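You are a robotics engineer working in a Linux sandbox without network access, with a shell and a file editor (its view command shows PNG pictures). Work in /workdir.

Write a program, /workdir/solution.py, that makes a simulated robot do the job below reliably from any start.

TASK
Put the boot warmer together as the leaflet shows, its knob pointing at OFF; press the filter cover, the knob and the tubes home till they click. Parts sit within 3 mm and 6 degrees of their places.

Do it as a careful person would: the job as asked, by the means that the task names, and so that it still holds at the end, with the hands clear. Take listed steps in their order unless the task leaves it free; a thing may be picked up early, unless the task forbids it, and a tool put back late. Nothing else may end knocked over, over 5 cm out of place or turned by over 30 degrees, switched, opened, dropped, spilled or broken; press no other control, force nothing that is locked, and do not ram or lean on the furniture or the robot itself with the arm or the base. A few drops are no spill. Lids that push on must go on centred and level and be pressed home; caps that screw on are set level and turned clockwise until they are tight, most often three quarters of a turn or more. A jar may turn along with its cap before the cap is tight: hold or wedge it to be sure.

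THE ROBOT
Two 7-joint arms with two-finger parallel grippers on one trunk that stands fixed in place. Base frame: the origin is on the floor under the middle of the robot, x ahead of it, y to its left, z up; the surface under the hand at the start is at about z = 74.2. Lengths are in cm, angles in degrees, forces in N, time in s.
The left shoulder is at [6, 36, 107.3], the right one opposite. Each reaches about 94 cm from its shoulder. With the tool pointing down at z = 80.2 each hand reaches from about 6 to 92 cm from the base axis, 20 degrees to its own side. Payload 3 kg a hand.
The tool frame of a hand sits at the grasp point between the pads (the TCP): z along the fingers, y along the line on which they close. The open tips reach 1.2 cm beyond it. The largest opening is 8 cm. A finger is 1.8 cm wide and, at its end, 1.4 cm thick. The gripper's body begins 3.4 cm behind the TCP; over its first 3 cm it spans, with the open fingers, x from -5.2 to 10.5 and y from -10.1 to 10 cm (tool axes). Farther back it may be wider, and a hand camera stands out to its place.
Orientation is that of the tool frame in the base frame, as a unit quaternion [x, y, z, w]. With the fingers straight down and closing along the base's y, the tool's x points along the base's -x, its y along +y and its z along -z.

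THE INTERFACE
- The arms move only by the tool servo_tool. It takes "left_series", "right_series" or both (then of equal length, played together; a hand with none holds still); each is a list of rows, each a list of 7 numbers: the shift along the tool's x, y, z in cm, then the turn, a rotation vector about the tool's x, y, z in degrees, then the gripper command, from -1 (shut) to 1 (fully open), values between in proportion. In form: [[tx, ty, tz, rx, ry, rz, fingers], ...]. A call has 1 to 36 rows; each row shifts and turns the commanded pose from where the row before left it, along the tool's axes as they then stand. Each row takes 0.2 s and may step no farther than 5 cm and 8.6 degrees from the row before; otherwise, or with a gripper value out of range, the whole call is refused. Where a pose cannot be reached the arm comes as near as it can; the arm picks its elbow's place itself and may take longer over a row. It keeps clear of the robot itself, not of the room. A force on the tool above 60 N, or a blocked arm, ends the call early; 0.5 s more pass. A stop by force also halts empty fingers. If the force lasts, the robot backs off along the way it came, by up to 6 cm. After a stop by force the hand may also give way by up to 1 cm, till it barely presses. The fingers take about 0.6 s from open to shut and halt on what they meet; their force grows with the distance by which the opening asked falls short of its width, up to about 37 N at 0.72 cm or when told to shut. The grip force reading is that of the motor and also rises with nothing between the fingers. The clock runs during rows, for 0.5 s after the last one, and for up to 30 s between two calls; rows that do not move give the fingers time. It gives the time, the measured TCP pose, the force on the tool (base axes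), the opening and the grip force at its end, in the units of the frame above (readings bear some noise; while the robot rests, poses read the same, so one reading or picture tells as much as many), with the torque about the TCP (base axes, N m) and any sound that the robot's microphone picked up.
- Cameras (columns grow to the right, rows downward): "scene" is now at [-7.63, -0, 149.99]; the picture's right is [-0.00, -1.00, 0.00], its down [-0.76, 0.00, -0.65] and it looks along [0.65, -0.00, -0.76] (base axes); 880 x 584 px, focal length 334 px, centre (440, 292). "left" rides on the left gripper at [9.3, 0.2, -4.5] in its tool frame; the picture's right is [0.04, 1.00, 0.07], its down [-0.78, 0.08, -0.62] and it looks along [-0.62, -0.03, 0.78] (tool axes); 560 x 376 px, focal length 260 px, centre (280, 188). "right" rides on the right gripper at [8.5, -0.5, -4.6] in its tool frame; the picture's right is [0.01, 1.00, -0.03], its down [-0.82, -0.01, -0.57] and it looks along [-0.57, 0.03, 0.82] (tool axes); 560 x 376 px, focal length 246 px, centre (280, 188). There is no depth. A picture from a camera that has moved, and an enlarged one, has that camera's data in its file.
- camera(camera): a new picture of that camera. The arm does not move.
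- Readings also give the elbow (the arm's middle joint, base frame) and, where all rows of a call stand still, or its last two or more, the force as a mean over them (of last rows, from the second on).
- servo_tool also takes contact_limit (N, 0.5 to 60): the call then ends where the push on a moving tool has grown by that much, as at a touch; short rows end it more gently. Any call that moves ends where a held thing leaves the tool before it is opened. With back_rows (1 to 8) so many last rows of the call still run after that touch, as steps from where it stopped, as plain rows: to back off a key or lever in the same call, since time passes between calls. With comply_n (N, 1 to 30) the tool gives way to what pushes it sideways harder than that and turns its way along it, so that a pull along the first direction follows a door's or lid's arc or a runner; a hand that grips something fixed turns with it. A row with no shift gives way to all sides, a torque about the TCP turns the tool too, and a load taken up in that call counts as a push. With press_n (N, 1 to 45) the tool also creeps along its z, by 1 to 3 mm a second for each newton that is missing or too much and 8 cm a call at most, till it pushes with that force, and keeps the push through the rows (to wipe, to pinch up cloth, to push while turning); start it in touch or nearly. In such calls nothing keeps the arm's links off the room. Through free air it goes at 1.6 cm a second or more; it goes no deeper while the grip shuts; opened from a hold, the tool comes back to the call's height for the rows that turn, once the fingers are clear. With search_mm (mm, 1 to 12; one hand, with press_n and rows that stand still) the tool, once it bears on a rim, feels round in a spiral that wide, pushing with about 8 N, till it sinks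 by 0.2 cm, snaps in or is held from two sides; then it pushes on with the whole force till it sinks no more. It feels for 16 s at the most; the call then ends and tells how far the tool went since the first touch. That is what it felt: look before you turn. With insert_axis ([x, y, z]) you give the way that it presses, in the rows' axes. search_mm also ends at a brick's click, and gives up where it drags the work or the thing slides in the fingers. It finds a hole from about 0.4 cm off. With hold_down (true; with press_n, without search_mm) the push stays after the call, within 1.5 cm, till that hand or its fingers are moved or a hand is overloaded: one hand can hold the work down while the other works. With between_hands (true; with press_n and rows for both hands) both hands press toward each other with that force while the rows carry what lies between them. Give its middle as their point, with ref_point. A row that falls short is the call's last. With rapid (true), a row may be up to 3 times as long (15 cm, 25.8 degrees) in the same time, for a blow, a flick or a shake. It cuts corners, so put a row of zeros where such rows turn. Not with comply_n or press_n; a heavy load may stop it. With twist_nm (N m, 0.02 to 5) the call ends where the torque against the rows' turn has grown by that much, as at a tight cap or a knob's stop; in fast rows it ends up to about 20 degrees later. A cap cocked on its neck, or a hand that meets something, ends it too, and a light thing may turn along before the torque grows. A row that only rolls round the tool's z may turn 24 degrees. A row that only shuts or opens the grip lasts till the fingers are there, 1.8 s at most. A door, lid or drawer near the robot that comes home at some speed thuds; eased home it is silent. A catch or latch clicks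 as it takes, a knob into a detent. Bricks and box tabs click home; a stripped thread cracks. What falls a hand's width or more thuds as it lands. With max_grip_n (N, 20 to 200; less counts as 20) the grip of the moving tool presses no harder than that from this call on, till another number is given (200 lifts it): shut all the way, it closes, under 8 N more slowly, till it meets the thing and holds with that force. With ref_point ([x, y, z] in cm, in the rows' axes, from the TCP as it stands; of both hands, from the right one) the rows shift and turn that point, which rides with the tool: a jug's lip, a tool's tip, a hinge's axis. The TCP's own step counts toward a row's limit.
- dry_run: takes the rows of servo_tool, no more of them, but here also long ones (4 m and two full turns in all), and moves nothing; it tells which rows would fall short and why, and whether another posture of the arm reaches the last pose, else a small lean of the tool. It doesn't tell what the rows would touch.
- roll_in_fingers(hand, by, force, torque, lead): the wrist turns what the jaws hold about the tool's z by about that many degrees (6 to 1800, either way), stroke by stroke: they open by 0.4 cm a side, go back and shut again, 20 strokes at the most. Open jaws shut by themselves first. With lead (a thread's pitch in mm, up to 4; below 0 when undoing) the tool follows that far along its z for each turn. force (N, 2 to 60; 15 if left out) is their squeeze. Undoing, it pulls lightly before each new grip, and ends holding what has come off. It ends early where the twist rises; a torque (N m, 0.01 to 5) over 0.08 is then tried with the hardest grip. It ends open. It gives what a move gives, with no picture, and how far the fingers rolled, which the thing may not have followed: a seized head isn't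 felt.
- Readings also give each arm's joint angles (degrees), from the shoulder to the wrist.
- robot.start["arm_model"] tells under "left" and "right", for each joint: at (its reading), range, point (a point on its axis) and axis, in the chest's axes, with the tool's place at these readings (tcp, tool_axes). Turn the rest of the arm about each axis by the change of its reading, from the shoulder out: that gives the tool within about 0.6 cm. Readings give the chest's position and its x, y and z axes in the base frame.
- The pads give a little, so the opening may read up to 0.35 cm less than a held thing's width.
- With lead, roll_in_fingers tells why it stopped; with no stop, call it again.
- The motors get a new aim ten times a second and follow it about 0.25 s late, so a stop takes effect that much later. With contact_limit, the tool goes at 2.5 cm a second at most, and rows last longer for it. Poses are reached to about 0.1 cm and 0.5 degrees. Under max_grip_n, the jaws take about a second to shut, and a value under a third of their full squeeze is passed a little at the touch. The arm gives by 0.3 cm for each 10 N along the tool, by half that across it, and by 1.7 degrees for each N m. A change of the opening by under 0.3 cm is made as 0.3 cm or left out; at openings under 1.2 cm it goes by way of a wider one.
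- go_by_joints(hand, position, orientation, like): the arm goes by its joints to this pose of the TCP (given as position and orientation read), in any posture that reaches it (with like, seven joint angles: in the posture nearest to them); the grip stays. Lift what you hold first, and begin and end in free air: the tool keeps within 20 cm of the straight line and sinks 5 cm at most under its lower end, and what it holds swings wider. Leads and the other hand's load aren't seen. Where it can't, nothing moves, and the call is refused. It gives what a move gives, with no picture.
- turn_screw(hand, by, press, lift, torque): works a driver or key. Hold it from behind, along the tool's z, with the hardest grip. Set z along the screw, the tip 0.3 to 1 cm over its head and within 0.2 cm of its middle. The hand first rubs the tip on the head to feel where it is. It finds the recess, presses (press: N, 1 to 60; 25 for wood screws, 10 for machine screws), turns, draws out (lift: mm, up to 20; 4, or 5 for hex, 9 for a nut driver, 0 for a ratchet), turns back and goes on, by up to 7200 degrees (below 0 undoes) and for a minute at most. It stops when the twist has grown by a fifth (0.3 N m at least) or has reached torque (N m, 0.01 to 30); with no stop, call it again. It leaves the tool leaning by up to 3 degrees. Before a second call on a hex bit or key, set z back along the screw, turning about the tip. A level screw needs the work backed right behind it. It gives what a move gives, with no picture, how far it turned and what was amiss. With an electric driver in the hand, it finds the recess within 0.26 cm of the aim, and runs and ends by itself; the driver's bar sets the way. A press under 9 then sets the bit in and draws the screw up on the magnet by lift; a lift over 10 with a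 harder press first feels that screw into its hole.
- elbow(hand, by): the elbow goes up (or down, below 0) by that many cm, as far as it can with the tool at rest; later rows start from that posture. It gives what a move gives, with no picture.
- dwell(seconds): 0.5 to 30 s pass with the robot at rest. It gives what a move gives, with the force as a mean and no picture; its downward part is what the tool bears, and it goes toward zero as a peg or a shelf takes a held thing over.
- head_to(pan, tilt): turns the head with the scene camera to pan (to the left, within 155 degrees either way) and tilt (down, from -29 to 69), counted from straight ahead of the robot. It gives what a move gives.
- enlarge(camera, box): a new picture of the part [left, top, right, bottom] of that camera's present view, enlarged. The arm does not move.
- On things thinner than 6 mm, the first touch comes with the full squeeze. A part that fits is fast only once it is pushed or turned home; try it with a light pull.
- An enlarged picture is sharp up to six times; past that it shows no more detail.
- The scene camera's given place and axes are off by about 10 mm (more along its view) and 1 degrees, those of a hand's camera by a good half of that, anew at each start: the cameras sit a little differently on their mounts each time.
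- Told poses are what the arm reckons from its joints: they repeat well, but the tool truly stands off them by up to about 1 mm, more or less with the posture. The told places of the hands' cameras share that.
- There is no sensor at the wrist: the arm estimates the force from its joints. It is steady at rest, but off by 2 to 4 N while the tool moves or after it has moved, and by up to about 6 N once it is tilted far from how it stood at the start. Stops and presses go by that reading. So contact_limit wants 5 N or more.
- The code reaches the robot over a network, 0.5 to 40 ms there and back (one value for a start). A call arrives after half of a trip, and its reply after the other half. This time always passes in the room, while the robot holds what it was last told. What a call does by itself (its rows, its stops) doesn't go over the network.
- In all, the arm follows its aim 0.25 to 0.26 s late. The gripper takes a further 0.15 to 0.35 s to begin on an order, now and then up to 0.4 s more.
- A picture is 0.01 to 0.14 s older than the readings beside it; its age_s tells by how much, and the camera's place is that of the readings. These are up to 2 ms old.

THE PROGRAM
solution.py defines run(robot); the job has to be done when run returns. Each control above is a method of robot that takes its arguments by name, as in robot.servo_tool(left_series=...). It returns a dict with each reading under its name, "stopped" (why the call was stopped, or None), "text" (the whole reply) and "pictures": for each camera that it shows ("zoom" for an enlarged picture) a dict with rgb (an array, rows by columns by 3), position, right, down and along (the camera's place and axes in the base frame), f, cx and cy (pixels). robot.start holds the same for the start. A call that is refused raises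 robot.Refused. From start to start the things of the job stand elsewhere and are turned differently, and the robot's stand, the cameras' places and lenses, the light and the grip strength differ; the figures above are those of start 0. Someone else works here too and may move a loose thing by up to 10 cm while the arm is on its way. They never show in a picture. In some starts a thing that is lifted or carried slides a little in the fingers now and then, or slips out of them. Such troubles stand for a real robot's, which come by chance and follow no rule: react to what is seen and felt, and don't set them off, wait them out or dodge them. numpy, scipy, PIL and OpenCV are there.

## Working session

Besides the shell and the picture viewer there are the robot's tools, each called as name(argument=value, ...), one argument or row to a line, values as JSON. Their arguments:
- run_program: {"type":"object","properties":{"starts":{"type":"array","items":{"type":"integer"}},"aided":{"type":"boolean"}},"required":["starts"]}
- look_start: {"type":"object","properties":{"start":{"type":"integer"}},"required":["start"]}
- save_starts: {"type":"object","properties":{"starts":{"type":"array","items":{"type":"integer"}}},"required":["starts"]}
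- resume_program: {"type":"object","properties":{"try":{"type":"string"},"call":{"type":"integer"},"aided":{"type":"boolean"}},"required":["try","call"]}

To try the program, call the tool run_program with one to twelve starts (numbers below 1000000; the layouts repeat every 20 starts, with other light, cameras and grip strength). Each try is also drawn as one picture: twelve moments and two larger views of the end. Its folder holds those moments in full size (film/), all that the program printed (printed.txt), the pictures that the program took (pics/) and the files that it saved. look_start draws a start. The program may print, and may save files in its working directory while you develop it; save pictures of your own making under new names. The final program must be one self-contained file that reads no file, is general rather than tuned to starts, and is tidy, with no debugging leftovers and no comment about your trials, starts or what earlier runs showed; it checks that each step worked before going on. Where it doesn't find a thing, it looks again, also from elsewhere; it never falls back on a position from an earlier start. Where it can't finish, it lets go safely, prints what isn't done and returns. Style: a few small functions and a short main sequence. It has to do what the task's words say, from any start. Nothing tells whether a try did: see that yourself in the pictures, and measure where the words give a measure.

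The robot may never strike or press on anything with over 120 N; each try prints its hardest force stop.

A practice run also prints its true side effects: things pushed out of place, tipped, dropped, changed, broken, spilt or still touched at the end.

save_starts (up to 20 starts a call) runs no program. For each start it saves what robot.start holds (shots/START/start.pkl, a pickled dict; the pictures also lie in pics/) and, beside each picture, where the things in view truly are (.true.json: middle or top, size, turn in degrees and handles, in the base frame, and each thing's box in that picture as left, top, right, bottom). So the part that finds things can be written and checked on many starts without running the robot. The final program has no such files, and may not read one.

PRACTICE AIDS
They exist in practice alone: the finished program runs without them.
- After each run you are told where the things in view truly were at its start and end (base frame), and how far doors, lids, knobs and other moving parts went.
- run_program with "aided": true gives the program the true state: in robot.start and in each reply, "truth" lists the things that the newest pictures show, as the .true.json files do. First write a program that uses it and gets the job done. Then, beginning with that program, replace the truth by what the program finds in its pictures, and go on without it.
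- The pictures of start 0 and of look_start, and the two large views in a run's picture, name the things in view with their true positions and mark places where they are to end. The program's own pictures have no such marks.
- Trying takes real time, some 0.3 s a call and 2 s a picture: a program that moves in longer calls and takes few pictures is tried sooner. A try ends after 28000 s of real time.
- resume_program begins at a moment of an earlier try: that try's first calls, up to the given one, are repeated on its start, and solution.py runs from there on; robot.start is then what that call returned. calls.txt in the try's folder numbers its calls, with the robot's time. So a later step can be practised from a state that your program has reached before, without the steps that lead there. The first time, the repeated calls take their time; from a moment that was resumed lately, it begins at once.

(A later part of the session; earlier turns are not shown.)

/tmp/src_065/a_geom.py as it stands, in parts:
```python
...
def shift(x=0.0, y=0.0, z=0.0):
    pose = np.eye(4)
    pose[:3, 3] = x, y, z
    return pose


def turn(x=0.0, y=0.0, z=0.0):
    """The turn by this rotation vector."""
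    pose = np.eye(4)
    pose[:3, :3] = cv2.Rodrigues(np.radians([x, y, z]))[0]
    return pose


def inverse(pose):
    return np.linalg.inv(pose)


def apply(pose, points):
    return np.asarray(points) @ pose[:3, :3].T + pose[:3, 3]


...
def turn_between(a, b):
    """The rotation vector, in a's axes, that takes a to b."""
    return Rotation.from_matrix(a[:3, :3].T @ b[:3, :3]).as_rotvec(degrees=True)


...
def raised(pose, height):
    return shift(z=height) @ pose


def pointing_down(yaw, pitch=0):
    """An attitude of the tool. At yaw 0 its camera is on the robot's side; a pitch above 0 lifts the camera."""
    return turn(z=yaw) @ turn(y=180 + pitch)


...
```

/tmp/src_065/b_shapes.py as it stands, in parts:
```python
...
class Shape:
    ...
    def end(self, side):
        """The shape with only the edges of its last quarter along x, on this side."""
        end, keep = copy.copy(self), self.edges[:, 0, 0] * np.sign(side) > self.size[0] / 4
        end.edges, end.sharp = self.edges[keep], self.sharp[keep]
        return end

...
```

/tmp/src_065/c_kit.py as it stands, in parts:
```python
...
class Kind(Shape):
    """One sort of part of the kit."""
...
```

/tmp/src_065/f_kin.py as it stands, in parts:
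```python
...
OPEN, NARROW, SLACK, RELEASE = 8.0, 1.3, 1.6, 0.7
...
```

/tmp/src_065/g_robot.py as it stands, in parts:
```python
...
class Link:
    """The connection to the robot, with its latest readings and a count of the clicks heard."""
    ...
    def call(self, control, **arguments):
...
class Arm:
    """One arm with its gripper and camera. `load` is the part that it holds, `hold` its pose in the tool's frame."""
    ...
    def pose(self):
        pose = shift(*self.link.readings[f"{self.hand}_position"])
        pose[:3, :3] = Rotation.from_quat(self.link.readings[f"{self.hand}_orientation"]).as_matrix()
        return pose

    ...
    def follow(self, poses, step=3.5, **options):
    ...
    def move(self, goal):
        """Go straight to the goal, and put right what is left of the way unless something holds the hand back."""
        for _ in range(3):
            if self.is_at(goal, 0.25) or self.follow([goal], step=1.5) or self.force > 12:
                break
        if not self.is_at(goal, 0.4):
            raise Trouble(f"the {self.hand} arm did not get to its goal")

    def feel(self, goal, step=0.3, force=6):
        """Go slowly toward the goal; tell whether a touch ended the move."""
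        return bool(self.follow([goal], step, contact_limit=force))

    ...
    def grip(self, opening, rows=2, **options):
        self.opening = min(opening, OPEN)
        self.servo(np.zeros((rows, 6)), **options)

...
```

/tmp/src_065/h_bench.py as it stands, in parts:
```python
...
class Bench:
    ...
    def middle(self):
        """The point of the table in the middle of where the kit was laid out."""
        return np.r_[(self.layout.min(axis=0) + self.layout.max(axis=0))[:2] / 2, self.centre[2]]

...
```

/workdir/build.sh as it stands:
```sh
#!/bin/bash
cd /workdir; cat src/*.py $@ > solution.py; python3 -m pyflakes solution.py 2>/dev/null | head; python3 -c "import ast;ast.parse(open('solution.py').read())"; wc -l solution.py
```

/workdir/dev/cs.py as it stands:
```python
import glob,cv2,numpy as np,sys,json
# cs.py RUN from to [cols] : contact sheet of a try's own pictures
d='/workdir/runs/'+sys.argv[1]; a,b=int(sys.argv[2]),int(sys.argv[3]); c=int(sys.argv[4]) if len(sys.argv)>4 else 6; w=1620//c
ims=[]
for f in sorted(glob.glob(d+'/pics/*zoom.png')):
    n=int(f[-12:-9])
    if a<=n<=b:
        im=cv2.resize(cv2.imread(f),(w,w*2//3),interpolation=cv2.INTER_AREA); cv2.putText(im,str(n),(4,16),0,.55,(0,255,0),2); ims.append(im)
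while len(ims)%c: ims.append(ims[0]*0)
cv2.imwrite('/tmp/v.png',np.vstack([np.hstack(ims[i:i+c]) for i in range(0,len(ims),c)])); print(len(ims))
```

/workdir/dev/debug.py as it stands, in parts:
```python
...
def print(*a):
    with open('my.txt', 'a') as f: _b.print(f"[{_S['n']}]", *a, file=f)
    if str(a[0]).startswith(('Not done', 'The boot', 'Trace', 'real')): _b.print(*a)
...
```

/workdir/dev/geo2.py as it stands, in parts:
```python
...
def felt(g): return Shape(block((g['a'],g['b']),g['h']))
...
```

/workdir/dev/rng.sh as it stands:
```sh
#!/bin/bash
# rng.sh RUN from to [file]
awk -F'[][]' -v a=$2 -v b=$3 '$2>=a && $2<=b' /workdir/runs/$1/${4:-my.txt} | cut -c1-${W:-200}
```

```bash
cd /workdir && python3 - <<'EOF'
import glob,re,numpy as np
norm=[]
for d in sorted(glob.glob('runs/0[456]*')):
    try: my=open(d+'/my.txt').read(); calls=open(d+'/mycalls.txt').read().splitlines()
    except: continue
    C={}
    for l in calls:
        m=re.match(r'\[(\d+)\] t=([\d.]+) servo_tool (\w) (\{.*?\})(.*) pos (\[.*?\]) F (\[.*?\]) w ([\d.]+)',l)
        if m: C[int(m[1])]=(float(m[2]),m[4],m[5],eval(m[6]),eval(m[7]),float(m[8]))
    for m in re.finditer(r'\[(\d+)\] +PICK felt(.*)',my):
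        n=int(m[1]); k=next((k for k in range(n,n+14) if k in C and "'contact_limit': 8" in C[k][1]),None)
        if not k or k+2 not in C or k+1 not in C or not 3.3<C[k+1][5]<4.3: continue
        nxt=re.search(r'\[\d+\] +(PICK \w+|Setback.*|PUSH)',my[m.end():]); out=nxt[1] if nxt else '?'
        seq=[]
        for j in range(k,k+16):
            if j not in C or C[j][3][2]>C[k][3][2]+3: break
            seq.append(f"{C[j][3][2]-C[k][3][2]:.2f}/{C[j][4][2]-C[k][4][2]:.0f}/{C[j][5]}"+('!' if 'left the' in C[j][2] else ''))
        if out.startswith('PICK') and 'felt' not in out and len(seq)<=4: norm.append((C[k+2][3][2]-C[k+1][3][2],C[k+2][4][2]-C[k+1][4][2],C[k+2][3][2]-C[k][3][2])); continue
        print(d[5:],n,' '.join(seq[1:]),'=>',out[:34].replace('Setback: the felt ',''))
a=np.array(norm); print(len(a),np.percentile(a,[0,5,50,95,100],axis=0).round(2).T)
EOF
```

```text
041_start122 47 0.00/0/3.77 -0.01/0/3.4 1.25/-4/3.38 => slipped.
041_start80 54 0.00/0/3.6 0.00/0/3.2 1.26/0/3.2 => slipped.
041_start81 46 0.00/0/3.8 0.00/0/3.22 0.00/0/3.73 0.00/0/3.35 1.30/-1/3.35 => slipped.
041_start81 65 -0.01/-0/3.74 -0.01/-0/3.35 1.25/-1/3.35 => does not sit wel
041_start81 83 0.00/0/3.78 0.00/0/3.24! 0.00/0/3.74 0.00/0/3.35 1.28/-0/3.35 => does not sit wel
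041_start81 99 -0.02/0/3.74 -0.02/0/3.37 1.30/-2/3.37 => does not sit wel
041_start81 115 0.00/-0/3.74 0.00/-0/3.37 1.36/-0/3.37 => does not sit wel
041_start81 129 0.00/0/3.76 0.00/0/3.38 1.35/-0/3.38 => PICK felt
041_start81 144 0.01/0/3.78 0.01/0/3.22 0.01/0/3.73 0.01/0/3.35 1.29/-1/3.35 => PICK cover
041_start87 54 -0.01/0/3.72 -0.01/0/3.43 -0.01/0/3.72 -0.01/0/3.24 1.28/-1/3.24 => PICK cover
041_start90 49 0.01/0/4.1 0.00/0/3.71 1.29/-1/3.71 => slipped.
042_start103 47 0.00/0/3.81 0.00/-0/3.39 1.22/-2/3.39 => does not sit wel
042_start106 56 0.00/-0/3.77 0.00/-0/3.38 1.21/-2/3.38 => does not sit wel
042_start106 72 -0.01/0/3.77 0.00/1/3.38 1.37/0/3.38 => does not sit wel
042_start106 87 -0.01/-0/3.77 -0.01/-0/3.38 1.29/-3/3.38 => does not sit wel
042_start135 51 0.00/0/4.08 0.01/-0/3.62 1.27/-1/3.62 => does not sit wel
042_start135 66 0.00/-0/4.02 0.00/-0/3.62 1.26/-2/3.62 => PUSH
043_start140 55 0.00/0/3.65 0.00/0/3.05 0.00/0/3.55 0.00/0/3.15 1.31/-2/3.15 => PICK cover
043_start141 47 0.00/-0/3.81 0.01/-0/3.22 0.01/-0/3.72 0.01/-0/3.32 1.28/0/3.32 => PICK cover
043_start155 50 0.01/0/4.01 0.01/0/3.62 1.34/-2/3.62 => does not sit wel
043_start155 64 0.00/-0/4.01 0.00/-0/3.62 1.25/-0/3.62 => PUSH
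044_start162 49 0.00/-0/3.84 0.00/-0/3.24 0.00/-0/3.84 0.00/-0/3.36 1.28/-0/3.36 => PICK cover
044_start169 47 0.00/-0/3.84 0.00/-0/3.47 0.00/0/3.86 0.00/0/3.3 0.00/-0/3.79 0.00/-0/3.25 0.00/0/3.84 0.00/-0/3.37 1.27/-1/3.37 => PICK cover
048_start184 67 -0.01/0/3.98 -0.01/0/3.57 1.27/-1/3.57 => does not sit wel
048_start185 48 0.00/-0/3.71 0.00/0/3.3 1.25/-2/3.3 => does not sit wel
053_start195 52 0.01/-1/4.06 0.00/-0/3.66 1.31/0/3.66 => PUSH
055_start229 49 -0.03/-0/3.84 -0.03/-0/3.27 -0.03/-0/3.76 -0.03/-0/3.38 1.21/-1/3.38 => PICK cover
058_start235 58 0.00/-0/4.08 0.00/-0/3.48 0.00/-0/4.08 0.00/-0/3.48 0.00/-0/4.08 0.00/-0/3.68 1.30/-1/3.68 => PUSH
067_start249 49 0.00/-0/3.86 0.00/-0/3.37 1.27/1/3.37 => does not sit wel
067_start249 85 -0.02/0/3.8 0.15/4/3.46 0.78/-0/3.4! 0.77/-0/3.4 0.77/-0/5.21 => slipped.
067_start249 98 0.00/-0/3.8 0.12/2/3.53 0.02/-0/3.83 0.22/4/3.5 0.18/-0/3.8 0.44/5/3.4 0.95/-1/3.3! 0.98/-2/3.3 0.98/-2/5.21 => slipped.
067_start249 126 0.00/-2/3.8 0.41/8/3.43 1.32/-1/3.37 => does not sit wel
067_start249 142 -0.08/-1/3.8 0.12/2/3.46 0.71/-2/3.4! 0.70/-1/3.4 0.71/-1/5.18 => slipped.
067_start249 157 0.03/0/3.8 0.06/2/3.4 1.29/1/3.4 => does not sit wel
067_start249 175 0.00/-0/3.8 0.68/0/3.37! 2.06/0/3.37 => does not sit wel
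067_start249 189 0.00/0/3.86 0.16/3/3.5 -0.05/-1/3.8 0.30/6/3.43 0.72/-1/3.27! 0.72/-1/3.27 0.72/-1/5.15 => slipped.
067_start249 215 -0.01/-0/3.8 0.21/2/3.46 0.72/-3/3.4! 0.72/-3/3.4 0.72/-3/5.18 => slipped.
067_start249 232 0.00/0/3.8 0.18/3/3.46 0.72/-0/3.4! 0.72/-0/3.4 0.72/-0/5.18 => slipped.
067_start249 248 0.09/0/3.8 0.19/2/3.46 0.85/0/3.4! 0.84/0/3.4 0.84/0/5.18 => slipped.
067_start249 264 0.00/-0/3.86 0.42/1/3.3! 0.33/-1/3.8 0.42/1/3.43 1.61/-1/3.4 => does not sit wel
067_start249 284 -0.03/0/3.8 0.11/2/3.53 0.01/-0/3.83 0.24/4/3.46 0.94/-1/3.33! 0.92/-1/3.33 0.92/-1/5.12 => slipped.
067_start267 52 -0.09/0/3.74 -0.09/0/3.37 -0.09/0/3.74 -0.09/0/3.26 1.23/-4/3.26 => PICK cover
067_start273 50 0.04/-1/3.8 0.04/-1/3.22 0.04/-1/3.71 0.04/-1/3.31 1.36/0/3.31 => PICK cover
067_start275 70 0.00/0/4.09 0.00/-0/3.5 0.00/0/4.09 0.00/0/3.53 0.00/0/4.03 0.00/0/3.6 1.34/-0/3.6 => PUSH
65 [[-0.01 -0.01  0.    0.01  0.01]
 [-0.3  -0.2   0.    0.2   0.6 ]
 [-0.09 -0.02  0.    0.05  0.08]]
```

```bash
cd /workdir && for d in runs/03[3-9]* runs/04[05679]* runs/05[012]*; do n=$(grep -c "PICK felt" $d/my.txt 2>/dev/null); [ "$n" != "" ] && [ "$n" -gt 1 ] && echo $d $n; done; ls -t dev/*.py | head -30 | tr '\n' ' '; grep -ln "squeeze_lightly\|arches" dev/*.py; grep -l "def squeeze_lightly" runs/*/solution.py | head -3;  grep -n "^\[8[0-9]\]" runs/067_start249/my.txt | cut -c1-200
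```

```text
runs/036_start107 2
runs/036_start111 2
runs/036_start112 10
dev/probe272.py dev/ends.py dev/debug.py dev/t19.py dev/t18.py dev/tidy.py dev/t17.py dev/e52.py dev/t16.py dev/t15.py dev/t14.py dev/t13.py dev/cs.py dev/t12.py dev/t11.py dev/tubes.py dev/mkresume.py dev/t10.py dev/t9.py dev/e51.py dev/cal5.py dev/cal4.py dev/cal3.py dev/e50.py dev/cal2.py dev/cal.py dev/lf.py dev/sim.py dev/e16.py dev/e15.py runs/041_start122/solution.py
runs/041_start80/solution.py
runs/041_start81/solution.py
29:[81] Setback: the fingers missed the felt.
30:[84]  track [0.82] err [0.09 0.02 0.07] tilt 0.0/0 yaw -0.0
31:[85]  sighted felt scene s0.00 shown 1.00 off [-0.01 -0.03 -0.65] [ 0.4  5.7 -0.7] err [  3.13 -31.2    4.48] tilt 5.7/180 yaw 72.3
32:[85] look_round missing [] bad [] clutter 11
33:[85] PICK felt left cost 1.7 lean 0 [49.91 17.75 74.81] to seat
34:[87]  close s0.82 moved [0.11 0.09 0.  ] err [0.02 0.04 0.01] tilt 0.0/180 yaw -0.6
```

```bash
cd /workdir && cat dev/e50.py dev/e51.py | cut -c1-220; for d in runs/03[789]* runs/040* runs/04[567]*; do echo == $d; wc -l $d/*.txt | head -4 | tr '\n' ' '; echo; cut -c1-200 $d/printed.txt | head -24; done
```

```text
import pickle
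np.set_printoptions(precision=2, suppress=True, linewidth=200)
_shots = []
_pic = Camera.picture
def _twice(self, points):
    p = _pic(self, points)
    if self.arm:
        self.link.call('dwell', seconds=2)
        q = _pic(self, points)
        _shots.append((self.name, p, q, self.arm.pose, self.arm.width, self.arm.joints))
        print(self.name, 'age', p.get('age_s'), 'moved', np.subtract(q['position'], p['position']), turn_between(told_pose(p), told_pose(q)))
    return p
Camera.picture = _twice
def run(robot):
    bench = Bench(robot)
    get_bearings(bench)
    spot = bench.on_base((0, 1), DECK)
    for arm in bench.arms:
        tools = [raised(spot, 7) @ pointing_down(yaw) for yaw in range(0, 360, 60)]
        for station in sorted(workable(stations(arm, bench.obstacles(), tools, OPEN)), key=lambda s: s.joints[6]):
            go_to(bench, station, 0, OPEN)
            arm.camera.picture(bench.base.corners)
    pickle.dump((_shots, bench.base.pose, bench.base.kind.scale, {a.hand: (a.camera.correction, a.camera.table_tone, a.camera.mount) for a in bench.arms}), open('shots.pkl', 'wb'))


_get = get_bearings
def get_bearings(bench):
    _look = globals()['look_from_above']
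    globals()['look_from_above'] = lambda *a: None
    _get(bench)
    globals()['look_from_above'] = _look
    bench.parts = [p for p in bench.parts if p.kind.name in ('tube', 'cup', 'nozzle')]
    for seat in SEATS[:3]:
        part = Thing(bench.kinds[seat.name], bench.seat_pose(seat), seat)
        part.checked = part.clicked = True
        bench.parts.append(part)
    look_round(bench)
== runs/037_start112
  85 runs/037_start112/calls.txt    7 runs/037_start112/printed.txt   92 total 
start [([62.1, 19.4, 80.8], 23, -95.0)] [62.1, 19.17, 81.03] 3.2
None
open [([61.4, 19.5, 80.6], 70, -96.0)] [62.08, 19.17, 81.03] 3.86
None
up [([61.4, 19.5, 80.6], 72, -96.0)] [62.05, 19.17, 82.21] 3.86
None
up [([60.5, 19.6, 80.5], 23, -95.0)] [61.87, 19.17, 85.75] 3.86
== runs/038_start112
 173 runs/038_start112/calls.txt   10 runs/038_start112/printed.txt  183 total 
(0, 0, 0.4) IN
(-0.13, -0.11, 0.4) IN
(0.2, 0, 0.4) IN
(0, 0.2, 0.4) IN
(-0.2, -0.2, 0.4) IN
(0, 0, 0.1) IN
(-0.13, -0.11, 0.1) IN
(0.2, 0, 0.1) [ 0.1 -0.1  0.2] t5 y-95.0 [0.2 0.1 0.2] t1 y-95.0 IN
(0, -0.2, 0.1) IN
(0.2, 0.2, 0.1) [0.2 0.4 0.3] t2 y-97.0 IN
== runs/039_start112
 269 runs/039_start112/calls.txt   10 runs/039_start112/printed.txt  279 total 
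(0.25, 0, 0.4, 0) IN
(-0.3, 0, 0.4, 0) IN
(0, 0.3, 0.4, 0) IN
(0, -0.3, 0.4, 0) IN
(0, 0, 0.4, 5) IN
(0.6, 0.5, 0.4, 0) [0.5 0.6 0.5] t10 y-101.0 touch IN
(-1.7, 0, 0.4, 0) [-1.4  0.2  0.8] t12 y-96.0 touch [-1.1  0.2  0.7] t13 y-95.0 touch [-0.8  0.2  0.6] t23 y-95.0
(1.2, -0.8, 0.4, 15) [ 0.9 -0.3  1. ] t19 y-80.0 touch IN
(-0.5, 0.5, 0.4, -25) [0.  0.7 0.7] t10 y-119.0 touch [ 4.4 -2.6  0.9] t124 y-106.0 touch [ 4.3 -3.1  0.1] t180 y-102.0
(0.15, 0.15, 0.4, 0) [ 4.6 -3.2  0.1] t180 y-101.0 touch [ 4.6 -3.2  0.1] t180 y-101.0 touch [ 4.6 -3.2  0.1] t180 y-101.0
== runs/040_start109
 124 runs/040_start109/calls.txt    6 runs/040_start109/printed.txt  130 total 
start [([57.1, -9.6, 77.5], 0, 4.0), ([62.3, -13.2, 79.9], 0, -8.0)] [62.26, -13.16, 80.59] 3.4 [0.16, 0.24, 0.03] [0.7, 0.1, 1.2]
None [] shut [([57.1, -9.6, 77.5], 0, 4.0), ([62.3, -13.2, 79.9], 0, -8.0)] [62.26, -13.16, 80.59] 2.69 [0.17, 0.25, 0.03] [0.7, 0.1, 1.3]
None [] turned [([57.1, -9.6, 77.5], 0, 4.0), ([62.3, -13.2, 79.9], 0, -8.0)] [62.24, -13.15, 80.46] 2.75 [0.09, 0.28, -0.39] [-5.6, -0.4, 17.3]
None [] open [([57.1, -9.6, 77.5], 0, 4.0), ([62.3, -13.2, 79.9], 0, -8.0)] [62.23, -13.14, 80.46] 3.44 [0.29, 0.07, 0.11] [-0.2, 0.2, 0.3]
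None [] None [] pulled [([57.1, -9.6, 77.5], 0, 4.0), ([62.3, -13.2, 79.9], 0, -8.0)] [62.23, -13.15, 80.46] 2.74 [0.25, 0.11, -0.11] [1.3, 2.7, 0.3]
None [] None [] open [([57.1, -9.6, 77.5], 0, 4.0), ([62.3, -13.2, 79.9], 0, -8.0)] [62.22, -13.16, 80.46] 3.44 [0.32, 0.08, 0.1] [0.7, -0.1, 0.9]
None [] 
== runs/045_start156
 111 runs/045_start156/calls.txt   20 runs/045_start156/printed.txt  131 total 
left age 0.081 moved [ 0.01 -0.04  0.  ] [-0.    0.05 -0.03]
left age 0.084 moved [ 0.02 -0.04 -0.04] [-0.04  0.01 -0.05]
left age 0.081 moved [-0.04 -0.01  0.08] [0.02 0.   0.03]
left age 0.069 moved [ 0.01 -0.01 -0.03] [ 0.04 -0.03  0.01]
left age 0.067 moved [ 0.01  0.01 -0.01] [ 0.01 -0.02  0.05]
right age 0.075 moved [0. 0. 0.] [ 0.01 -0.03  0.04]
right age 0.097 moved [0.01 0.   0.  ] [-0.03 -0.05  0.  ]
right age 0.075 moved [ 0.02  0.01 -0.01] [ 0.03  0.04 -0.06]
right age 0.096 moved [0.   0.   0.01] [-0.03  0.02 -0.05]
right age 0.071 moved [ 0.01 -0.03 -0.05] [-0.01 -0.08 -0.01]
left age 0.084 moved [ 0.01  0.03 -0.01] [-0.02  0.05 -0.03]
left age 0.083 moved [-0.04  0.   -0.05] [-0.03 -0.08  0.  ]
left age 0.072 moved [ 0.    0.03 -0.04] [ 0.05 -0.05  0.04]
left age 0.072 moved [ 0.01  0.01 -0.01] [ 0.01 -0.04  0.06]
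left age 0.082 moved [ 0.    0.01 -0.01] [-0.   -0.03  0.05]
right age 0.099 moved [-0.01 -0.01  0.  ] [ 0.01 -0.04  0.05]
right age 0.079 moved [0.01 0.01 0.  ] [ 0.    0.04 -0.06]
right age 0.092 moved [ 0.01 -0.02  0.  ] [ 0.01  0.04 -0.06]
right age 0.094 moved [ 0.02 -0.02  0.02] [-0.02  0.02 -0.05]
right age 0.083 moved [ 0.   -0.01  0.  ] [ 0.    0.01 -0.04]
== runs/045_start166
 113 runs/045_start166/calls.txt   20 runs/045_start166/printed.txt  133 total 
left age 0.04 moved [0.   0.04 0.01] [ 0.01  0.04 -0.06]
left age 0.032 moved [ 0.03  0.01 -0.01] [-0.03 -0.04  0.01]
left age 0.028 moved [-0.02 -0.01  0.01] [ 0.05 -0.03  0.04]
left age 0.023 moved [ 0.   -0.01 -0.01] [ 0.03 -0.03  0.05]
left age 0.042 moved [0.04 0.04 0.01] [ 0.03 -0.    0.01]
right age 0.041 moved [-0.08 -0.08 -0.06] [ 0.02 -0.06  0.06]
right age 0.029 moved [ 0.02 -0.02  0.  ] [-0.   -0.03 -0.  ]
right age 0.031 moved [0.04 0.02 0.01] [-0.01  0.01 -0.05]
right age 0.047 moved [ 0.    0.01 -0.02] [ 0.04  0.   -0.04]
right age 0.017 moved [ 0.01 -0.04  0.03] [-0.    0.06 -0.03]
left age 0.048 moved [-0.01  0.02 -0.05] [-0.04  0.01  0.  ]
left age 0.041 moved [-0.01  0.   -0.03] [-0.01 -0.04  0.01]
left age 0.025 moved [0.02 0.   0.01] [-0.01 -0.04  0.07]
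left age 0.019 moved [ 0.01  0.02 -0.01] [ 0.02 -0.03  0.06]
left age 0.046 moved [0.   0.01 0.  ] [-0.   -0.04  0.05]
right age 0.045 moved [-0.01 -0.03  0.02] [ 0.01 -0.06  0.03]
right age 0.042 moved [0.01 0.   0.  ] [ 0.01  0.04 -0.07]
right age 0.016 moved [ 0.01 -0.01  0.01] [-0.    0.05 -0.06]
right age 0.023 moved [0.01 0.   0.  ] [-0.02  0.05 -0.06]
right age 0.019 moved [-0.01  0.    0.  ] [-0.01  0.03 -0.03]
== runs/046_start172
  550 runs/046_start172/calls.txt   178 runs/046_start172/my.txt   427 runs/046_start172/mycalls.txt     2 runs/046_start172/printed.txt 
Not done: a felt is not fitted; a cover is not fitted; a knob is not fitted; a tube is not fitted; a tube is not fitted; a cup is not fitted; a cup is not fitted; a nozzle is not fitted; a nozzle is n
real 1570 s, cpu 766
== runs/047_start172
  446 runs/047_start172/calls.txt   118 runs/047_start172/my.txt   320 runs/047_start172/mycalls.txt     2 runs/047_start172/printed.txt 
The boot warmer is put together.
real 919 s, cpu 313
```

```bash
cd /workdir && for r in 046 047; do echo == $r; grep -h "PICK\|Setback\|PUSH\|hold" runs/${r}_start172/my.txt | cut -c1-130 | head -12; grep -h "w 3\.[0-9]*$" runs/${r}_start172/mycalls.txt | sed 's/servo_tool //; s/hand): the force on the tool changed by as much as was asked/TOUCH/; s/stopped in row . (.* hand): the held thing//' | cut -c1-110 | head -22; done; sed -n 1,118p dev/debug.py | cut -c1-170 | head -60
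```

```text
== 046
[34] Setback: the pictures of the base do not agree.
[102] Setback: no felt is to be seen.
[118] Setback: no felt is to be seen.
[125] PICK tube left cost 10.6 lean 16 [71.84 39.32 75.76] AWAY
[151] Setback: no felt is to be seen.
[168] Setback: no felt is to be seen.
[187] Setback: no way was found to take the felt.
[193] Setback: no way was found to take the felt.
[202] PICK felt right cost 34.3 lean 45 [ 89.23 -31.92  75.11] to seat
[207] Setback: the felt does not lie as it was seen.
[225] Setback: no way was found to take the felt.
[227] PICK cup left cost 3.9 lean 0 [50.75 -9.06 74.86] AWAY
[130] t=906.3 l {}  [] pos [76.82, 39.93, 76.38] F [0.2, -0.8, 1.2] w 3.19
[131] t=907.8 l {}  [] pos [76.71, 39.99, 82.81] F [0.4, -1.1, -0.1] w 3.19
[132] t=914.7 l {}  [] pos [77.26, -4.21, 82.94] F [-0.2, -0.5, -1.3] w 3.19
[133] t=918.8 l {'contact_limit': 6}  [] pos [77.23, -4.19, 76.35] F [0.5, -1.3, 3.9] w 3.19
[134] t=920.9 l {}  [] pos [77.22, -4.18, 76.34] F [0.5, -0.7, 0.5] w 3.89
[135] t=922.4 l {}  [] pos [77.21, -4.22, 82.65] F [-0.4, -0.4, -1.1] w 3.89
[136] t=930.1 l {}  [] pos [50.3, 49.23, 114.94] F [-0.2, -0.5, -0.5] w 3.89
[137] t=932.7 l {}  [] pos [36.05, 51.89, 114.46] F [-0.2, -1.9, 1.9] w 3.89
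[140] t=945.6 l {}  [] pos [57.71, 6.35, 114.41] F [-0.4, -1.8, 0.2] w 3.89
[142] t=950.1 l {}  [] pos [65.74, 22.48, 109.87] F [0.4, -2.5, -0.3] w 3.89
[144] t=954.8 l {}  [] pos [62.49, -4.68, 109.76] F [0.4, -1.2, 0.6] w 3.89
[146] t=959.8 l {}  [] pos [54.16, 26.03, 109.82] F [-1.2, -1.5, 1.9] w 3.89
[148] t=965.8 l {}  [] pos [41.01, -10.34, 99.02] F [0.2, -1.3, -0.1] w 3.89
[150] t=974.1 l {}  [] pos [67.99, 43.76, 109.63] F [1.2, -1.3, 0.9] w 3.89
[152] t=981.4 l {}  [] pos [35.98, 51.85, 114.26] F [0.4, -0.2, 0.8] w 3.89
[155] t=992.7 l {}  [] pos [57.57, 6.27, 114.65] F [-0.1, -2.4, 0.6] w 3.89
[157] t=997.2 l {}  [] pos [65.77, 22.48, 109.8] F [1.7, -2.1, -1.0] w 3.89
[159] t=1001.8 l {}  [] pos [62.38, -4.69, 109.88] F [0.5, -0.5, 0.2] w 3.89
[161] t=1006.8 l {}  [] pos [53.91, 26.0, 109.76] F [0.3, -1.4, 0.9] w 3.89
[163] t=1012.7 l {}  [] pos [40.99, -10.43, 99.14] F [-0.5, -3.2, -0.2] w 3.89
[164] t=1013.4 l {}  [] pos [41.26, -10.31, 98.92] F [-0.3, -1.0, 0.3] w 3.89
[166] t=1021.3 l {}  [] pos [67.84, 43.8, 109.68] F [-0.1, -1.8, -0.3] w 3.89
== 047
[50] Setback: no way was found to take the tube.
[52] PUSH tube [-1.87 -4.09  0.  ]
[66] Setback: no way was found to take the tube.
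[68] PUSH tube [-1.13 -2.78  0.  ]
[82] Setback: no way was found to take the tube.
[84] PUSH tube [ -4.03 -10.23   0.  ]
[96] PICK cup right cost 3.4 lean 0 [ 63.25 -12.95  74.9 ] AWAY
[103] Setback: the cup slipped.
[105] PICK cup right cost 3.4 lean 0 [ 63.31 -12.63  74.9 ] AWAY
[107] Setback: the cup does not lie as it was seen.
[109] PICK cup right cost 3.6 lean 0 [ 68.76 -14.67  74.9 ] AWAY
[125] Setback: no way was found to take the tube.
[133] t=1057.9 l {}  [] pos [76.52, 40.39, 76.38] F [0.3, -1.3, 0.7] w 3.24
[134] t=1059.4 l {}  [] pos [76.54, 40.41, 82.86] F [0.2, -1.4, 0.0] w 3.24
[135] t=1066.2 l {}  [] pos [69.38, 20.9, 97.34] F [0.3, 0.1, 1.3] w 3.24
[138] t=1074.3 l {}  [] pos [42.49, 49.73, 111.8] F [0.2, -0.3, -0.6] w 3.24
[139] t=1076.2 l {}  [] pos [36.1, 52.01, 114.16] F [-0.1, -0.5, 0.6] w 3.24
[141] t=1084.5 l {}  [] pos [66.22, 27.84, 103.67] F [-0.6, 2.2, -1.5] w 3.24
[142] t=1086.6 l {}  [] pos [69.11, 20.95, 97.32] F [0.2, 2.3, -0.1] w 3.24
[145] t=1088.0 l {}  [] pos [69.13, 20.84, 94.09] F [1.1, 1.6, 0.2] w 3.24
[146] t=1090.2 l {'contact_limit': 6} TOUCH [] pos [69.17, 20.77, 92.8] F [0.4, 2.1, -0.1] w 3.24
[148] t=1103.2 l {'press_n': 20}  ['heard: snap'] pos [69.52, 21.11, 90.68] F [-5.9, 2.4, 18.5] w 3.22
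[149] t=1105.8 l {}  [] pos [69.45, 21.1, 90.67] F [0.6, 2.2, 0.3] w 3.91
[150] t=1107.3 l {}  [] pos [69.67, 21.22, 96.57] F [1.2, 2.5, 0.8] w 3.91
[151] t=1108.0 l {}  [] pos [69.4, 21.1, 97.14] F [1.2, 2.7, 1.6] w 3.91
[152] t=1115.8 l {}  [] pos [40.24, 50.33, 113.22] F [-0.1, 0.0, 0.7] w 3.91
[153] t=1117.3 l {}  [] pos [35.97, 52.13, 114.09] F [1.8, -1.3, -0.5] w 3.91
[154] t=1118.1 l {}  [] pos [36.02, 51.97, 114.34] F [0.3, -0.9, -1.2] w 3.91
[158] t=1132.0 l {}  [] pos [58.1, 8.41, 114.79] F [0.4, -1.3, 1.1] w 3.91
[159] t=1132.9 l {}  [] pos [57.83, 6.41, 114.47] F [0.6, -1.8, 0.9] w 3.91
[161] t=1143.8 l {}  [] pos [35.97, 51.95, 114.41] F [0.2, -0.7, -0.1] w 3.91
[201] t=1273.9 l {}  [] pos [83.33, 2.96, 76.33] F [0.3, -0.1, -0.6] w 3.29
[202] t=1275.5 l {}  [] pos [83.46, 2.99, 82.82] F [-0.6, -0.7, -1.6] w 3.29
[203] t=1281.1 l {}  [] pos [67.71, 8.29, 97.26] F [1.7, -2.8, 1.5] w 3.29


# ================= practice logging (not part of the final program)
import pickle as _pk, time as _time, traceback as _tb
np.set_printoptions(precision=2, suppress=True, linewidth=200)
_N = {'boot warmer base': 'base', 'felt filter': 'felt', 'filter cover': 'cover', 'timer knob': 'knob', 'air tube': 'tube', 'drip cup': 'cup', 'nozzle': 'nozzle'}
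_S = dict(n=0, truth=[], pic=None, log=[], bench=None, depth=0, calls=[])
import builtins as _b
def print(*a):
    with open('my.txt', 'a') as f: _b.print(f"[{_S['n']}]", *a, file=f)
    if str(a[0]).startswith(('Not done', 'The boot', 'Trace', 'real')): _b.print(*a)
_p = print
_call = Link.call
def _logged(self, control, **kw):
    _S['n'] += 1
    r = _call(self, control, **kw)
    if r.get('pictures'):
        _S['pic'] = list(r['pictures'].values())[0]; _S['truth'] = r.get('truth', [])
    hand = kw.get('hand') or ('left' if 'left_series' in kw else 'right')
    opts = {k: v for k, v in kw.items() if k in ('contact_limit', 'press_n', 'search_mm')}
    heard = re.findall('heard:.*', r['text'])
    odd = [l[:110] for l in r['text'].split('\n') if not re.match(r'(time_s|left_|right_|chest|head pan|heard|stops so far|stopped|\w+ joints allow)', l) and control in (
    line = f"{control} {hand[0]} {opts} {(r.get('stopped') or '').split(';')[0][-60:]} {heard} pos {r.get(hand + '_position')} F {r.get(hand + '_ft_force')} w {r.get(hand
    _S['calls'].append(f"[{_S['n']}] t={r.get('time_s')} " + (line + ' | '.join(odd) if 'camera' not in kw else control + ' ' + kw['camera']))
    if (r.get('stopped') and 'as was asked' not in r['stopped']) or heard or control == 'go_by_joints' or 'search_mm' in opts: _p('!', line)
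    return r
Link.call = _logged
def _true(name, pose):
    c = [t for t in _S['truth'] if _N.get(t['name']) == name and 'centre' in t]
    return min(c, key=lambda t: norm(np.array(t['centre']) - place_of(pose))) if c else None
def _err(name, pose):
    t = _true(name, pose)
    if not t: return ''
    per = {'felt': 180, 'cover': 180, 'knob': 360, 'base': 360}.get(name)
    return f"err {place_of(pose) - t['centre']} tilt {tilt_of(pose):.1f}/{t['tilt']}" + (f" yaw {wrap(yaw_of(pose) - t['yaw'], per):.1f}" if per else '')
def _snap(tag, camera, things, **more):
    b = _S['bench']
    pic = dict(_S['pic']); pic['rgb'] = cv2.imencode('.png', pic['rgb'])[1]
    _S['log'].append(dict(n=_S['n'], tag=tag, pic=pic, cam=camera.name, cor=camera.correction, tone=camera.table_tone, truth=_S['truth'], things=things, scale=b.base.kind
                          base=b.base.pose, parts=[(p.kind.name, p.pose, p.seat and SEATS.index(p.seat)) for p in b.parts], leaflets=[tuple(x) for x in b.leaflets], clutt
                          tool=camera.arm and camera.arm.pose, width=camera.arm and camera.arm.width, **more))
def _wrap(name, before=None, after=None):
    f = globals()[name]
    def g(*a, **k):
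        memo = before(*a, **k) if before else None
        _S['scores'] = []; r = None
        try:
            r = f(*a, **k); return r
        finally:
            if after:
                try: after(r, memo, *a, **k)
                except Exception: _tb.print_exc()
    globals()[name] = g
_settled = settled
def settled(*a, **k):
    r = _settled(*a, **k); _S.setdefault('scores', []).append(r[0]); return r
_sc = lambda: f"s{max(_S['scores'], default=0):.2f}"
def _a(r, m, b, pose, views, h=None): _S['bench'] = b; _p('calibrate', h, f'scale {b.base.kind.scale:.3f}', place_of(b.base.pose), _err('base', b.base.pose), [(round(sum(
_wrap('calibrate', after=_a)
def _a(r, m, b):
```

```bash
cd /workdir && cat > dev/e60.py <<'EOF'


def run(robot):
    np.set_printoptions(precision=2, suppress=True, linewidth=200)
    link = Link(robot); arm = Arm(link, "left"); kind = Kind("felt", 1.139); shots = []
    last = {}
    def felt(keep=None):
        r = link.call("camera", camera="left")
        if keep:
            im = r["pictures"]["left"]["rgb"][60:330, 130:430, ::-1].copy(); cv2.putText(im, keep, (4, 16), 0, .5, (0, 255, 0), 2); shots.append(im)
        t = [t for t in r["truth"] if t["name"] == "felt filter"]
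        if t: last.update(t[0])
        return last
    width = kind.size[1]
    for lower, squeeze in [(0.77, 0.16), (0.77, 0.16), (0.77, 0.3), (0.4, 0.16), (0.4, 0.3), (0, 0.3), (0.77, 0.1), (0.77, 0.45), (0.6, 0.2), (0.6, 0.2)]:
        t = felt()
        if t["tilt"] < 170: print("not on back", t["tilt"]); break
        z0 = t["centre"][2]
        tools = [shift(*t["centre"]) @ turn(z=t["yaw"] + yaw) @ shift(0.35, 0, kind.middle[2] + 0.3 - lower) @ pointing_down(0) for yaw in (0, 180)]
        tool = min(tools, key=lambda p: norm(turn_between(p, arm.pose)))
        arm.opening = width + SLACK
        arm.move(raised(tool, 4)); arm.feel(tool, step=0.4, force=8)
        out = [f"z{arm.pose[2, 3] - z0:.2f}"]
        arm.grip(width + 0.25, max_grip_n=200); z = arm.pose[2, 3]
        arm.grip(width - squeeze, rows=6); out.append(f"rise {arm.pose[2, 3] - z:.2f} give {width - arm.width:.2f}")
        s = arm.follow([raised(tool, 1.3)], step=0.4); t = felt(f"{lower} {squeeze}")
        out.append(f"{'LEFT' if s else ''} give {width - arm.width:.2f} rel {apply(inverse(arm.pose), np.array(t['centre']))} up {t['centre'][2] - z0:.2f} t{t['tilt']}")
        s = arm.follow([raised(tool, 2.5), shift(4, 0, 2.5) @ tool, raised(tool, 2.5)]); t = felt("up")
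        out.append(f"{'LEFT' if s else ''} rel {apply(inverse(arm.pose), np.array(t['centre']))} up {t['centre'][2] - z0:.2f} t{t['tilt']} size {t.get('size')}")
        arm.follow([raised(tool, 0.8)], step=0.4); arm.grip(width + 0.7); arm.grip(width + SLACK); arm.move(raised(tool, 5))
        print(lower, squeeze, " | ".join(out))
    while len(shots) % 6: shots.append(shots[0] * 0)
    cv2.imwrite("mine.png", np.vstack([np.hstack(shots[i:i + 6]) for i in range(0, len(shots), 6)]))
EOF
./build.sh dev/e60.py
```

```text
2155 solution.py
```

resume_program(
  try="067_start249",
  call=87,
  aided=true,
)

```text
start 249: the program ran to its end; ended at 404 s after 132 calls; force stops 0; side effects: none; picture: runs/068_start249/film.png
truly, at the start (base frame, cm): boot warmer base middle [57.1, -9.2, 77.5], turned 6.0 degrees; felt filter middle [48.0, 14.3, 74.8], turned 111.0 degrees; drip cup middle [59.9, 5.6, 74.7], turned 51.0 degrees; nozzle middle [70.5, 18.5, 77.4], turned -91.0 degrees; drip cup middle [38.1, -10.5, 74.7], turned -94.0 degrees; nozzle middle [38.0, -19.8, 77.4], turned 52.0 degrees; filter cover middle [46.1, 3.0, 75.0], turned 43.0 degrees; timer knob middle [60.6, -34.0, 74.8], turned -140.0 degrees; air tube middle [49.5, 22.7, 75.6], turned 177.0 degrees; air tube middle [44.7, -27.9, 75.6], turned 0.0 degrees; worn sole brush middle [59.0, 31.3, 76.0], turned -92.0 degrees; boot scraper middle [51.9, 50.4, 78.7], turned -105.0 degrees; thumb nut middle [61.4, 47.8, 77.4], turned -105.0 degrees; new sole brush middle [51.9, 50.4, 76.8], turned -105.0 degrees; thumb nut middle [42.3, 52.9, 77.4], turned -105.0 degrees; leaflet middle [87.9, -1.6, 88.1], turned -95.0 degrees
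truly, at the end (base frame, cm): 
0.77 0.16 z0.35 | rise 0.34 give 0.08 | LEFT give 0.28 rel [0.29 0.06 0.76] up 0.20 t179 |  rel [0.33 0.04 0.81] up 2.10 t179 size [5.4, 3.6, 1.8]
0.77 0.16 z0.53 | rise 0.07 give 0.02 | LEFT give 0.28 rel [ 0.37 -0.01  0.98] up 0.40 t179 |  rel [ 0.38 -0.03  1.  ] up 1.90 t179 size [5.4, 3.6, 1.8]
0.77 0.3 z0.42 | rise 1.35 give 1.20 |  give 0.21 rel [0.14 0.12 1.17] up 0.20 t180 | LEFT rel [ 0.16 -0.03  1.44] up 1.10 t171 size [5.4, 3.6, 1.8]
0.4 0.16 z0.71 | rise 0.10 give 0.02 | LEFT give 0.25 rel [0.34 0.03 1.05] up 0.50 t180 |  rel [0.3  0.03 1.1 ] up 2.20 t179 size [5.4, 3.6, 1.8]
0.4 0.3 z0.80 | rise 0.99 give 1.20 |  give 0.35 rel [0.19 0.05 1.39] up 0.20 t180 |  rel [ 0.2  -0.02  1.46] up 1.80 t180 size [5.4, 3.6, 1.8]
0 0.3 z1.14 | rise 0.40 give 0.48 |  give 0.18 rel [0.25 0.17 2.41] up 0.00 t180 |  rel [0.34 0.03 3.63] up 0.00 t180 size [5.4, 3.6, 1.8]
0.77 0.1 z0.40 | rise 1.05 give 0.08 |  give 0.15 rel [0.24 0.05 1.44] up 0.30 t179 |  rel [ 0.23 -0.06  1.48] up 1.50 t179 size [5.4, 3.6, 1.8]
0.77 0.45 z0.43 | rise 0.52 give 0.31 | LEFT give 0.54 rel [ 0.38 -0.03  1.24] up 0.20 t180 |  rel [ 0.38 -0.03  1.26] up 1.60 t180 size [5.4, 3.6, 1.8]
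0.6 0.2 z0.55 | rise 0.01 give 0.18 |  give 0.18 rel [0.31 0.05 1.97] up 0.00 t180 |  rel [0.28 0.01 3.03] up 0.00 t180 size [5.4, 3.6, 1.8]
0.6 0.2 z0.67 | rise 0.00 give 0.18 |  give 0.18 rel [0.36 0.03 1.83] up 0.00 t180 |  rel [0.36 0.01 3.04] up 0.00 t180 size [5.4, 3.6, 1.8]
```

View /workdir/runs/068_start249/mine.png

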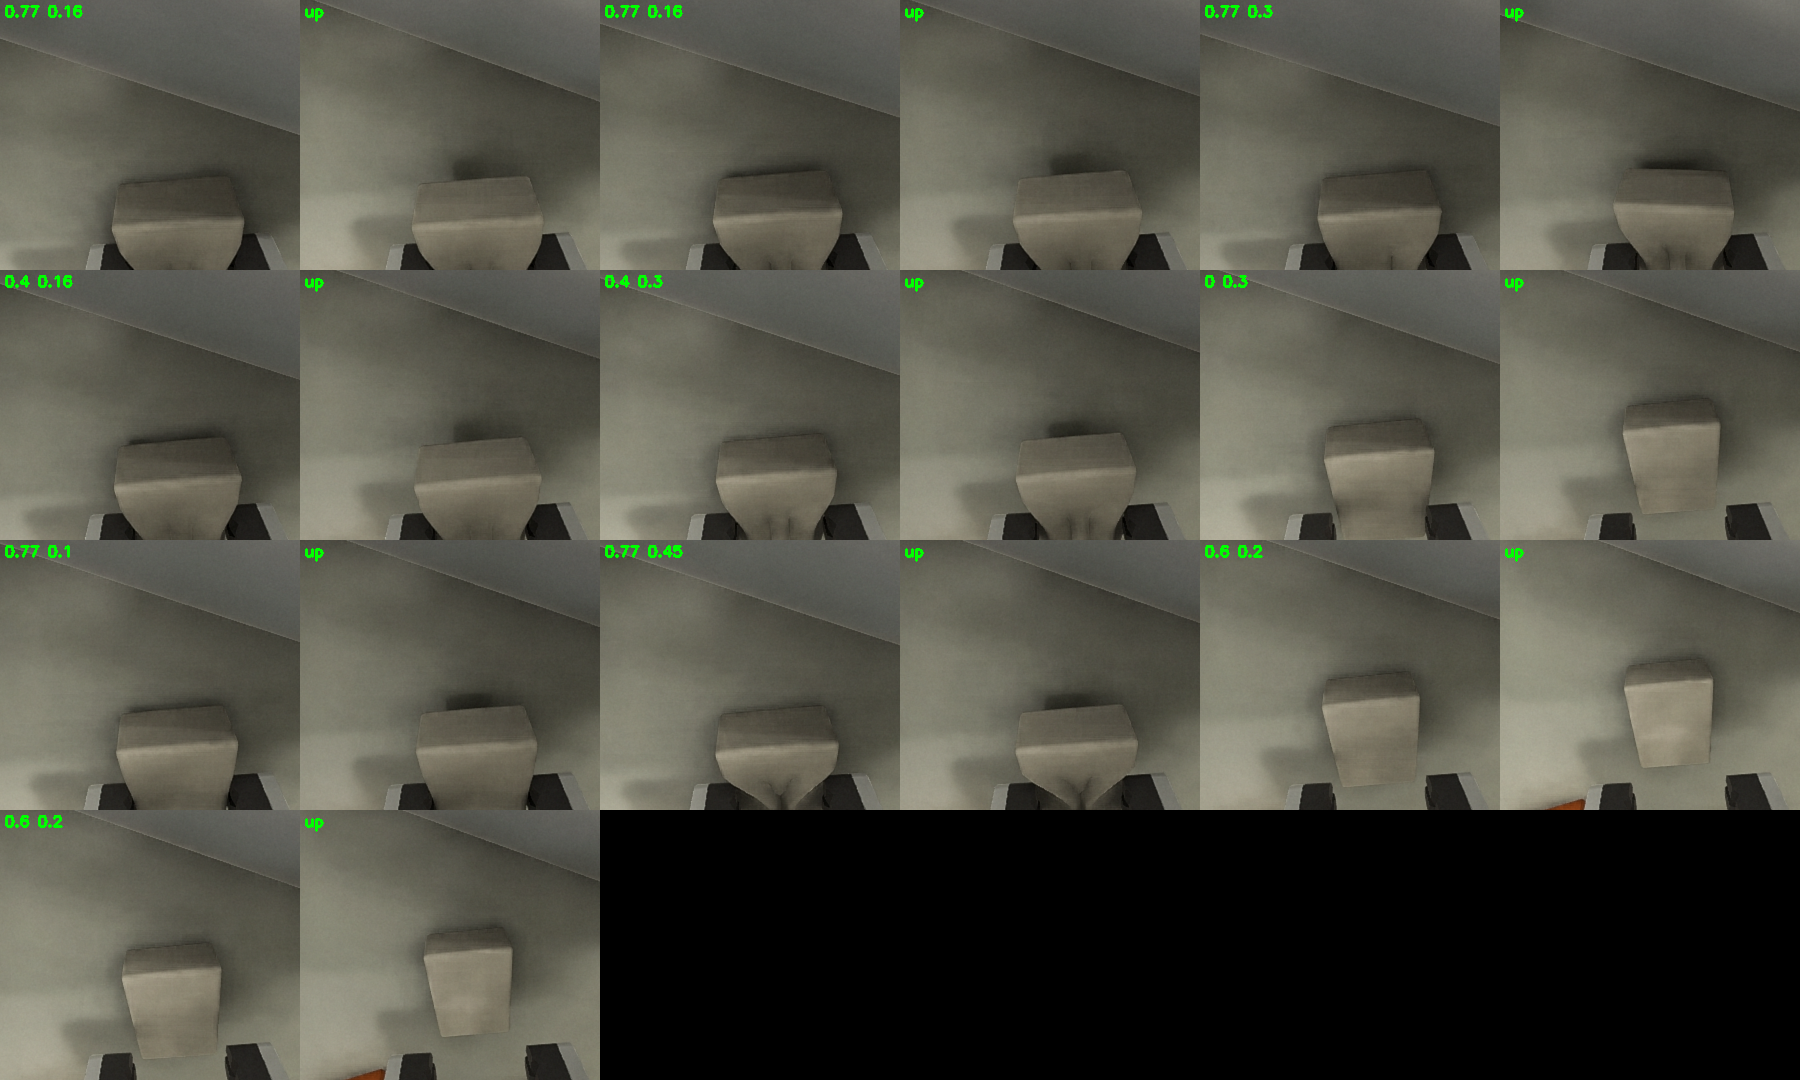

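```bash
cd /workdir && ./build.sh && python3 - <<'EOF'
import glob,re,numpy as np
for d in sorted(glob.glob('runs/0*')):
    try: my=open(d+'/my.txt').read(); calls=open(d+'/mycalls.txt').read().splitlines()
    except: continue
    C={}
    for l in calls:
        m=re.match(r'\[(\d+)\] t=([\d.]+) servo_tool (\w) (\{.*?\})(.*) pos (\[.*?\]) F (\[.*?\]) w ([\d.]+)',l)
        if m: C[int(m[1])]=(float(m[2]),m[4],m[5],eval(m[6]),eval(m[7]),float(m[8]))
    for m in re.finditer(r'\[(\d+)\] +PICK felt(.*)',my):
        n=int(m[1]); k=next((k for k in range(n,n+9) if k in C and "contact_limit" in C[k][1]),None)
        if not k or k+1 not in C or 4.7<C[k][5]<5.7: continue
        nxt=re.findall(r'\[\d+\] +(PICK \w+|Setback.*|PUSH)',my[m.end():])[:2]
        print(d[5:],n,m[2],[C[j][5] for j in range(k,k+4) if j in C],nxt)
    for m in re.finditer(r'\[(\d+)\] +PUSH felt(.*)',my):
        print('   ',d[5:],m[0],re.findall(r'close.*tilt (\S+)',my[m.end():])[:2])
EOF
W=160 dev/rng.sh 067_start249 49 60; python3 dev/cs.py 067_start249 69 76 2
```

```text
2122 solution.py
015_start10 45  right cost 2.7 lean 0 [43.64 14.4  75.93] to seat [7.29, 5.41, 5.41, 5.41] ['Setback: the felt cannot be made out in the fingers.', 'PICK felt']
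015_start10 62  left cost 3.0 lean 0 [42.77 14.3  75.93] to seat [7.33, 5.29, 5.29, 5.29] ['Setback: the felt cannot be made out in the fingers.', 'PICK felt']
015_start10 76  left cost 3.1 lean 0 [42.88 14.24 75.93] to seat [7.29, 5.49, 5.49, 5.49] ['Setback: the felt cannot be made out in the fingers.', 'PICK felt']
015_start10 90  left cost 3.2 lean 0 [42.34 14.07 75.93] to seat [7.29, 5.44, 5.44, 5.44] ['Setback: the felt cannot be made out in the fingers.', 'PICK felt']
015_start10 104  right cost 2.9 lean 15 [43.77 14.91 75.93] to seat [7.29, 5.41, 5.41, 5.41] ['Setback: the felt cannot be made out in the fingers.', 'PICK nozzle']
015_start10 135  right cost 2.9 lean 15 [43.35  9.53 75.93] to seat [7.29, 5.73, 5.41, 5.41] ['Setback: the felt slipped out of the fingers.']
015_start11 47  left cost 3.6 lean 15 [ 59.19 -25.48  75.33] to seat [6.65, 4.79, 4.79, 4.79] ['Setback: the felt does not sit right.', 'PICK felt']
015_start11 97  left cost 3.0 lean 0 [74.96  6.73 80.21] to seat [6.67, 4.79, 4.79, 4.79] ['Setback: the felt cannot be made out in the fingers.', 'PICK felt']
015_start11 115  left cost 2.7 lean 0 [ 55.3  -20.74  75.33] to seat [6.69, 4.8, 4.8, 4.8] ['Setback: the felt cannot be made out in the fingers.', 'PICK felt']
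015_start11 132  left cost 2.8 lean 0 [ 55.54 -20.68  75.34] to seat [6.71, 4.81, 4.81, 4.81] ['Setback: the felt cannot be made out in the fingers.']
015_start16 42  right cost 2.5 lean 0 [43.35 21.76 74.41] to seat [6.72, 4.89, 4.89, 4.89] ['Setback: the felt cannot be made out in the fingers.', 'PICK felt']
015_start16 61  right cost 2.5 lean 0 [43.42 21.57 74.41] to seat [6.68, 4.89, 4.89, 4.89] ['Setback: the felt cannot be made out in the fingers.', 'PICK felt']
015_start16 77  right cost 2.5 lean 0 [43.3  21.57 74.42] to seat [6.68, 4.89, 4.89, 4.89] ['Setback: the felt cannot be made out in the fingers.', 'PICK felt']
015_start16 95  right cost 2.5 lean 0 [43.28 21.51 74.42] to seat [6.68, 4.89, 4.89, 4.89] ['PICK cover', 'PICK knob']
015_start9 103  left cost 2.9 lean 0 [ 53.08 -12.3   79.95] to seat [6.9, 5.37, 5.04, 5.04] ['Setback: the felt slipped out of the fingers.']
    041_start80 [76] PUSH felt [15.97  1.06  0.  ] ['29.0/25', '0.7/0']
067_start249 73  right cost 11.9 lean 7 [48.22 14.68 75.02] to seat [7.16, 1.82, 7.19, 7.19] ['Setback: the fingers missed the felt.', 'PICK felt']
    067_start249 [115] PUSH felt [-1.83 -2.38  0.  ] ['5.3/180', '0.0/180']
    067_start249 [204] PUSH felt [ 2.82 -1.03 -0.  ] ['0.0/180', '0.0/180']
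    067_start249 [300] PUSH felt [ 0.9  -2.86 -0.  ] ['36.4/180', '1.8/180']
    067_start249 [307] PUSH felt [-0.58 -2.94 -0.  ] ['1.8/180', '1.8/180']
    067_start249 [311] PUSH felt [ 0.85 -2.88 -0.  ] ['1.8/180']
[49]  track [0.83] err [0.09 0.02 0.07] tilt 0.0/0 yaw -0.0
[49] look_round missing [] bad [] clutter 10
[49] PICK felt right cost 0.6 lean 0 [47.93 14.23 74.81] to seat
[52]  close s0.85 moved [ 0.17 -0.04  0.  ] err [ 0.1  -0.1   0.01] tilt 0.0/0 yaw 0.3
[58]  hold s0.00 w 3.37 slid [0. 0. 0.] [0. 0. 0.] err [-0.3  -0.1   0.88] tilt 0.4/112 yaw -0.9
2
```

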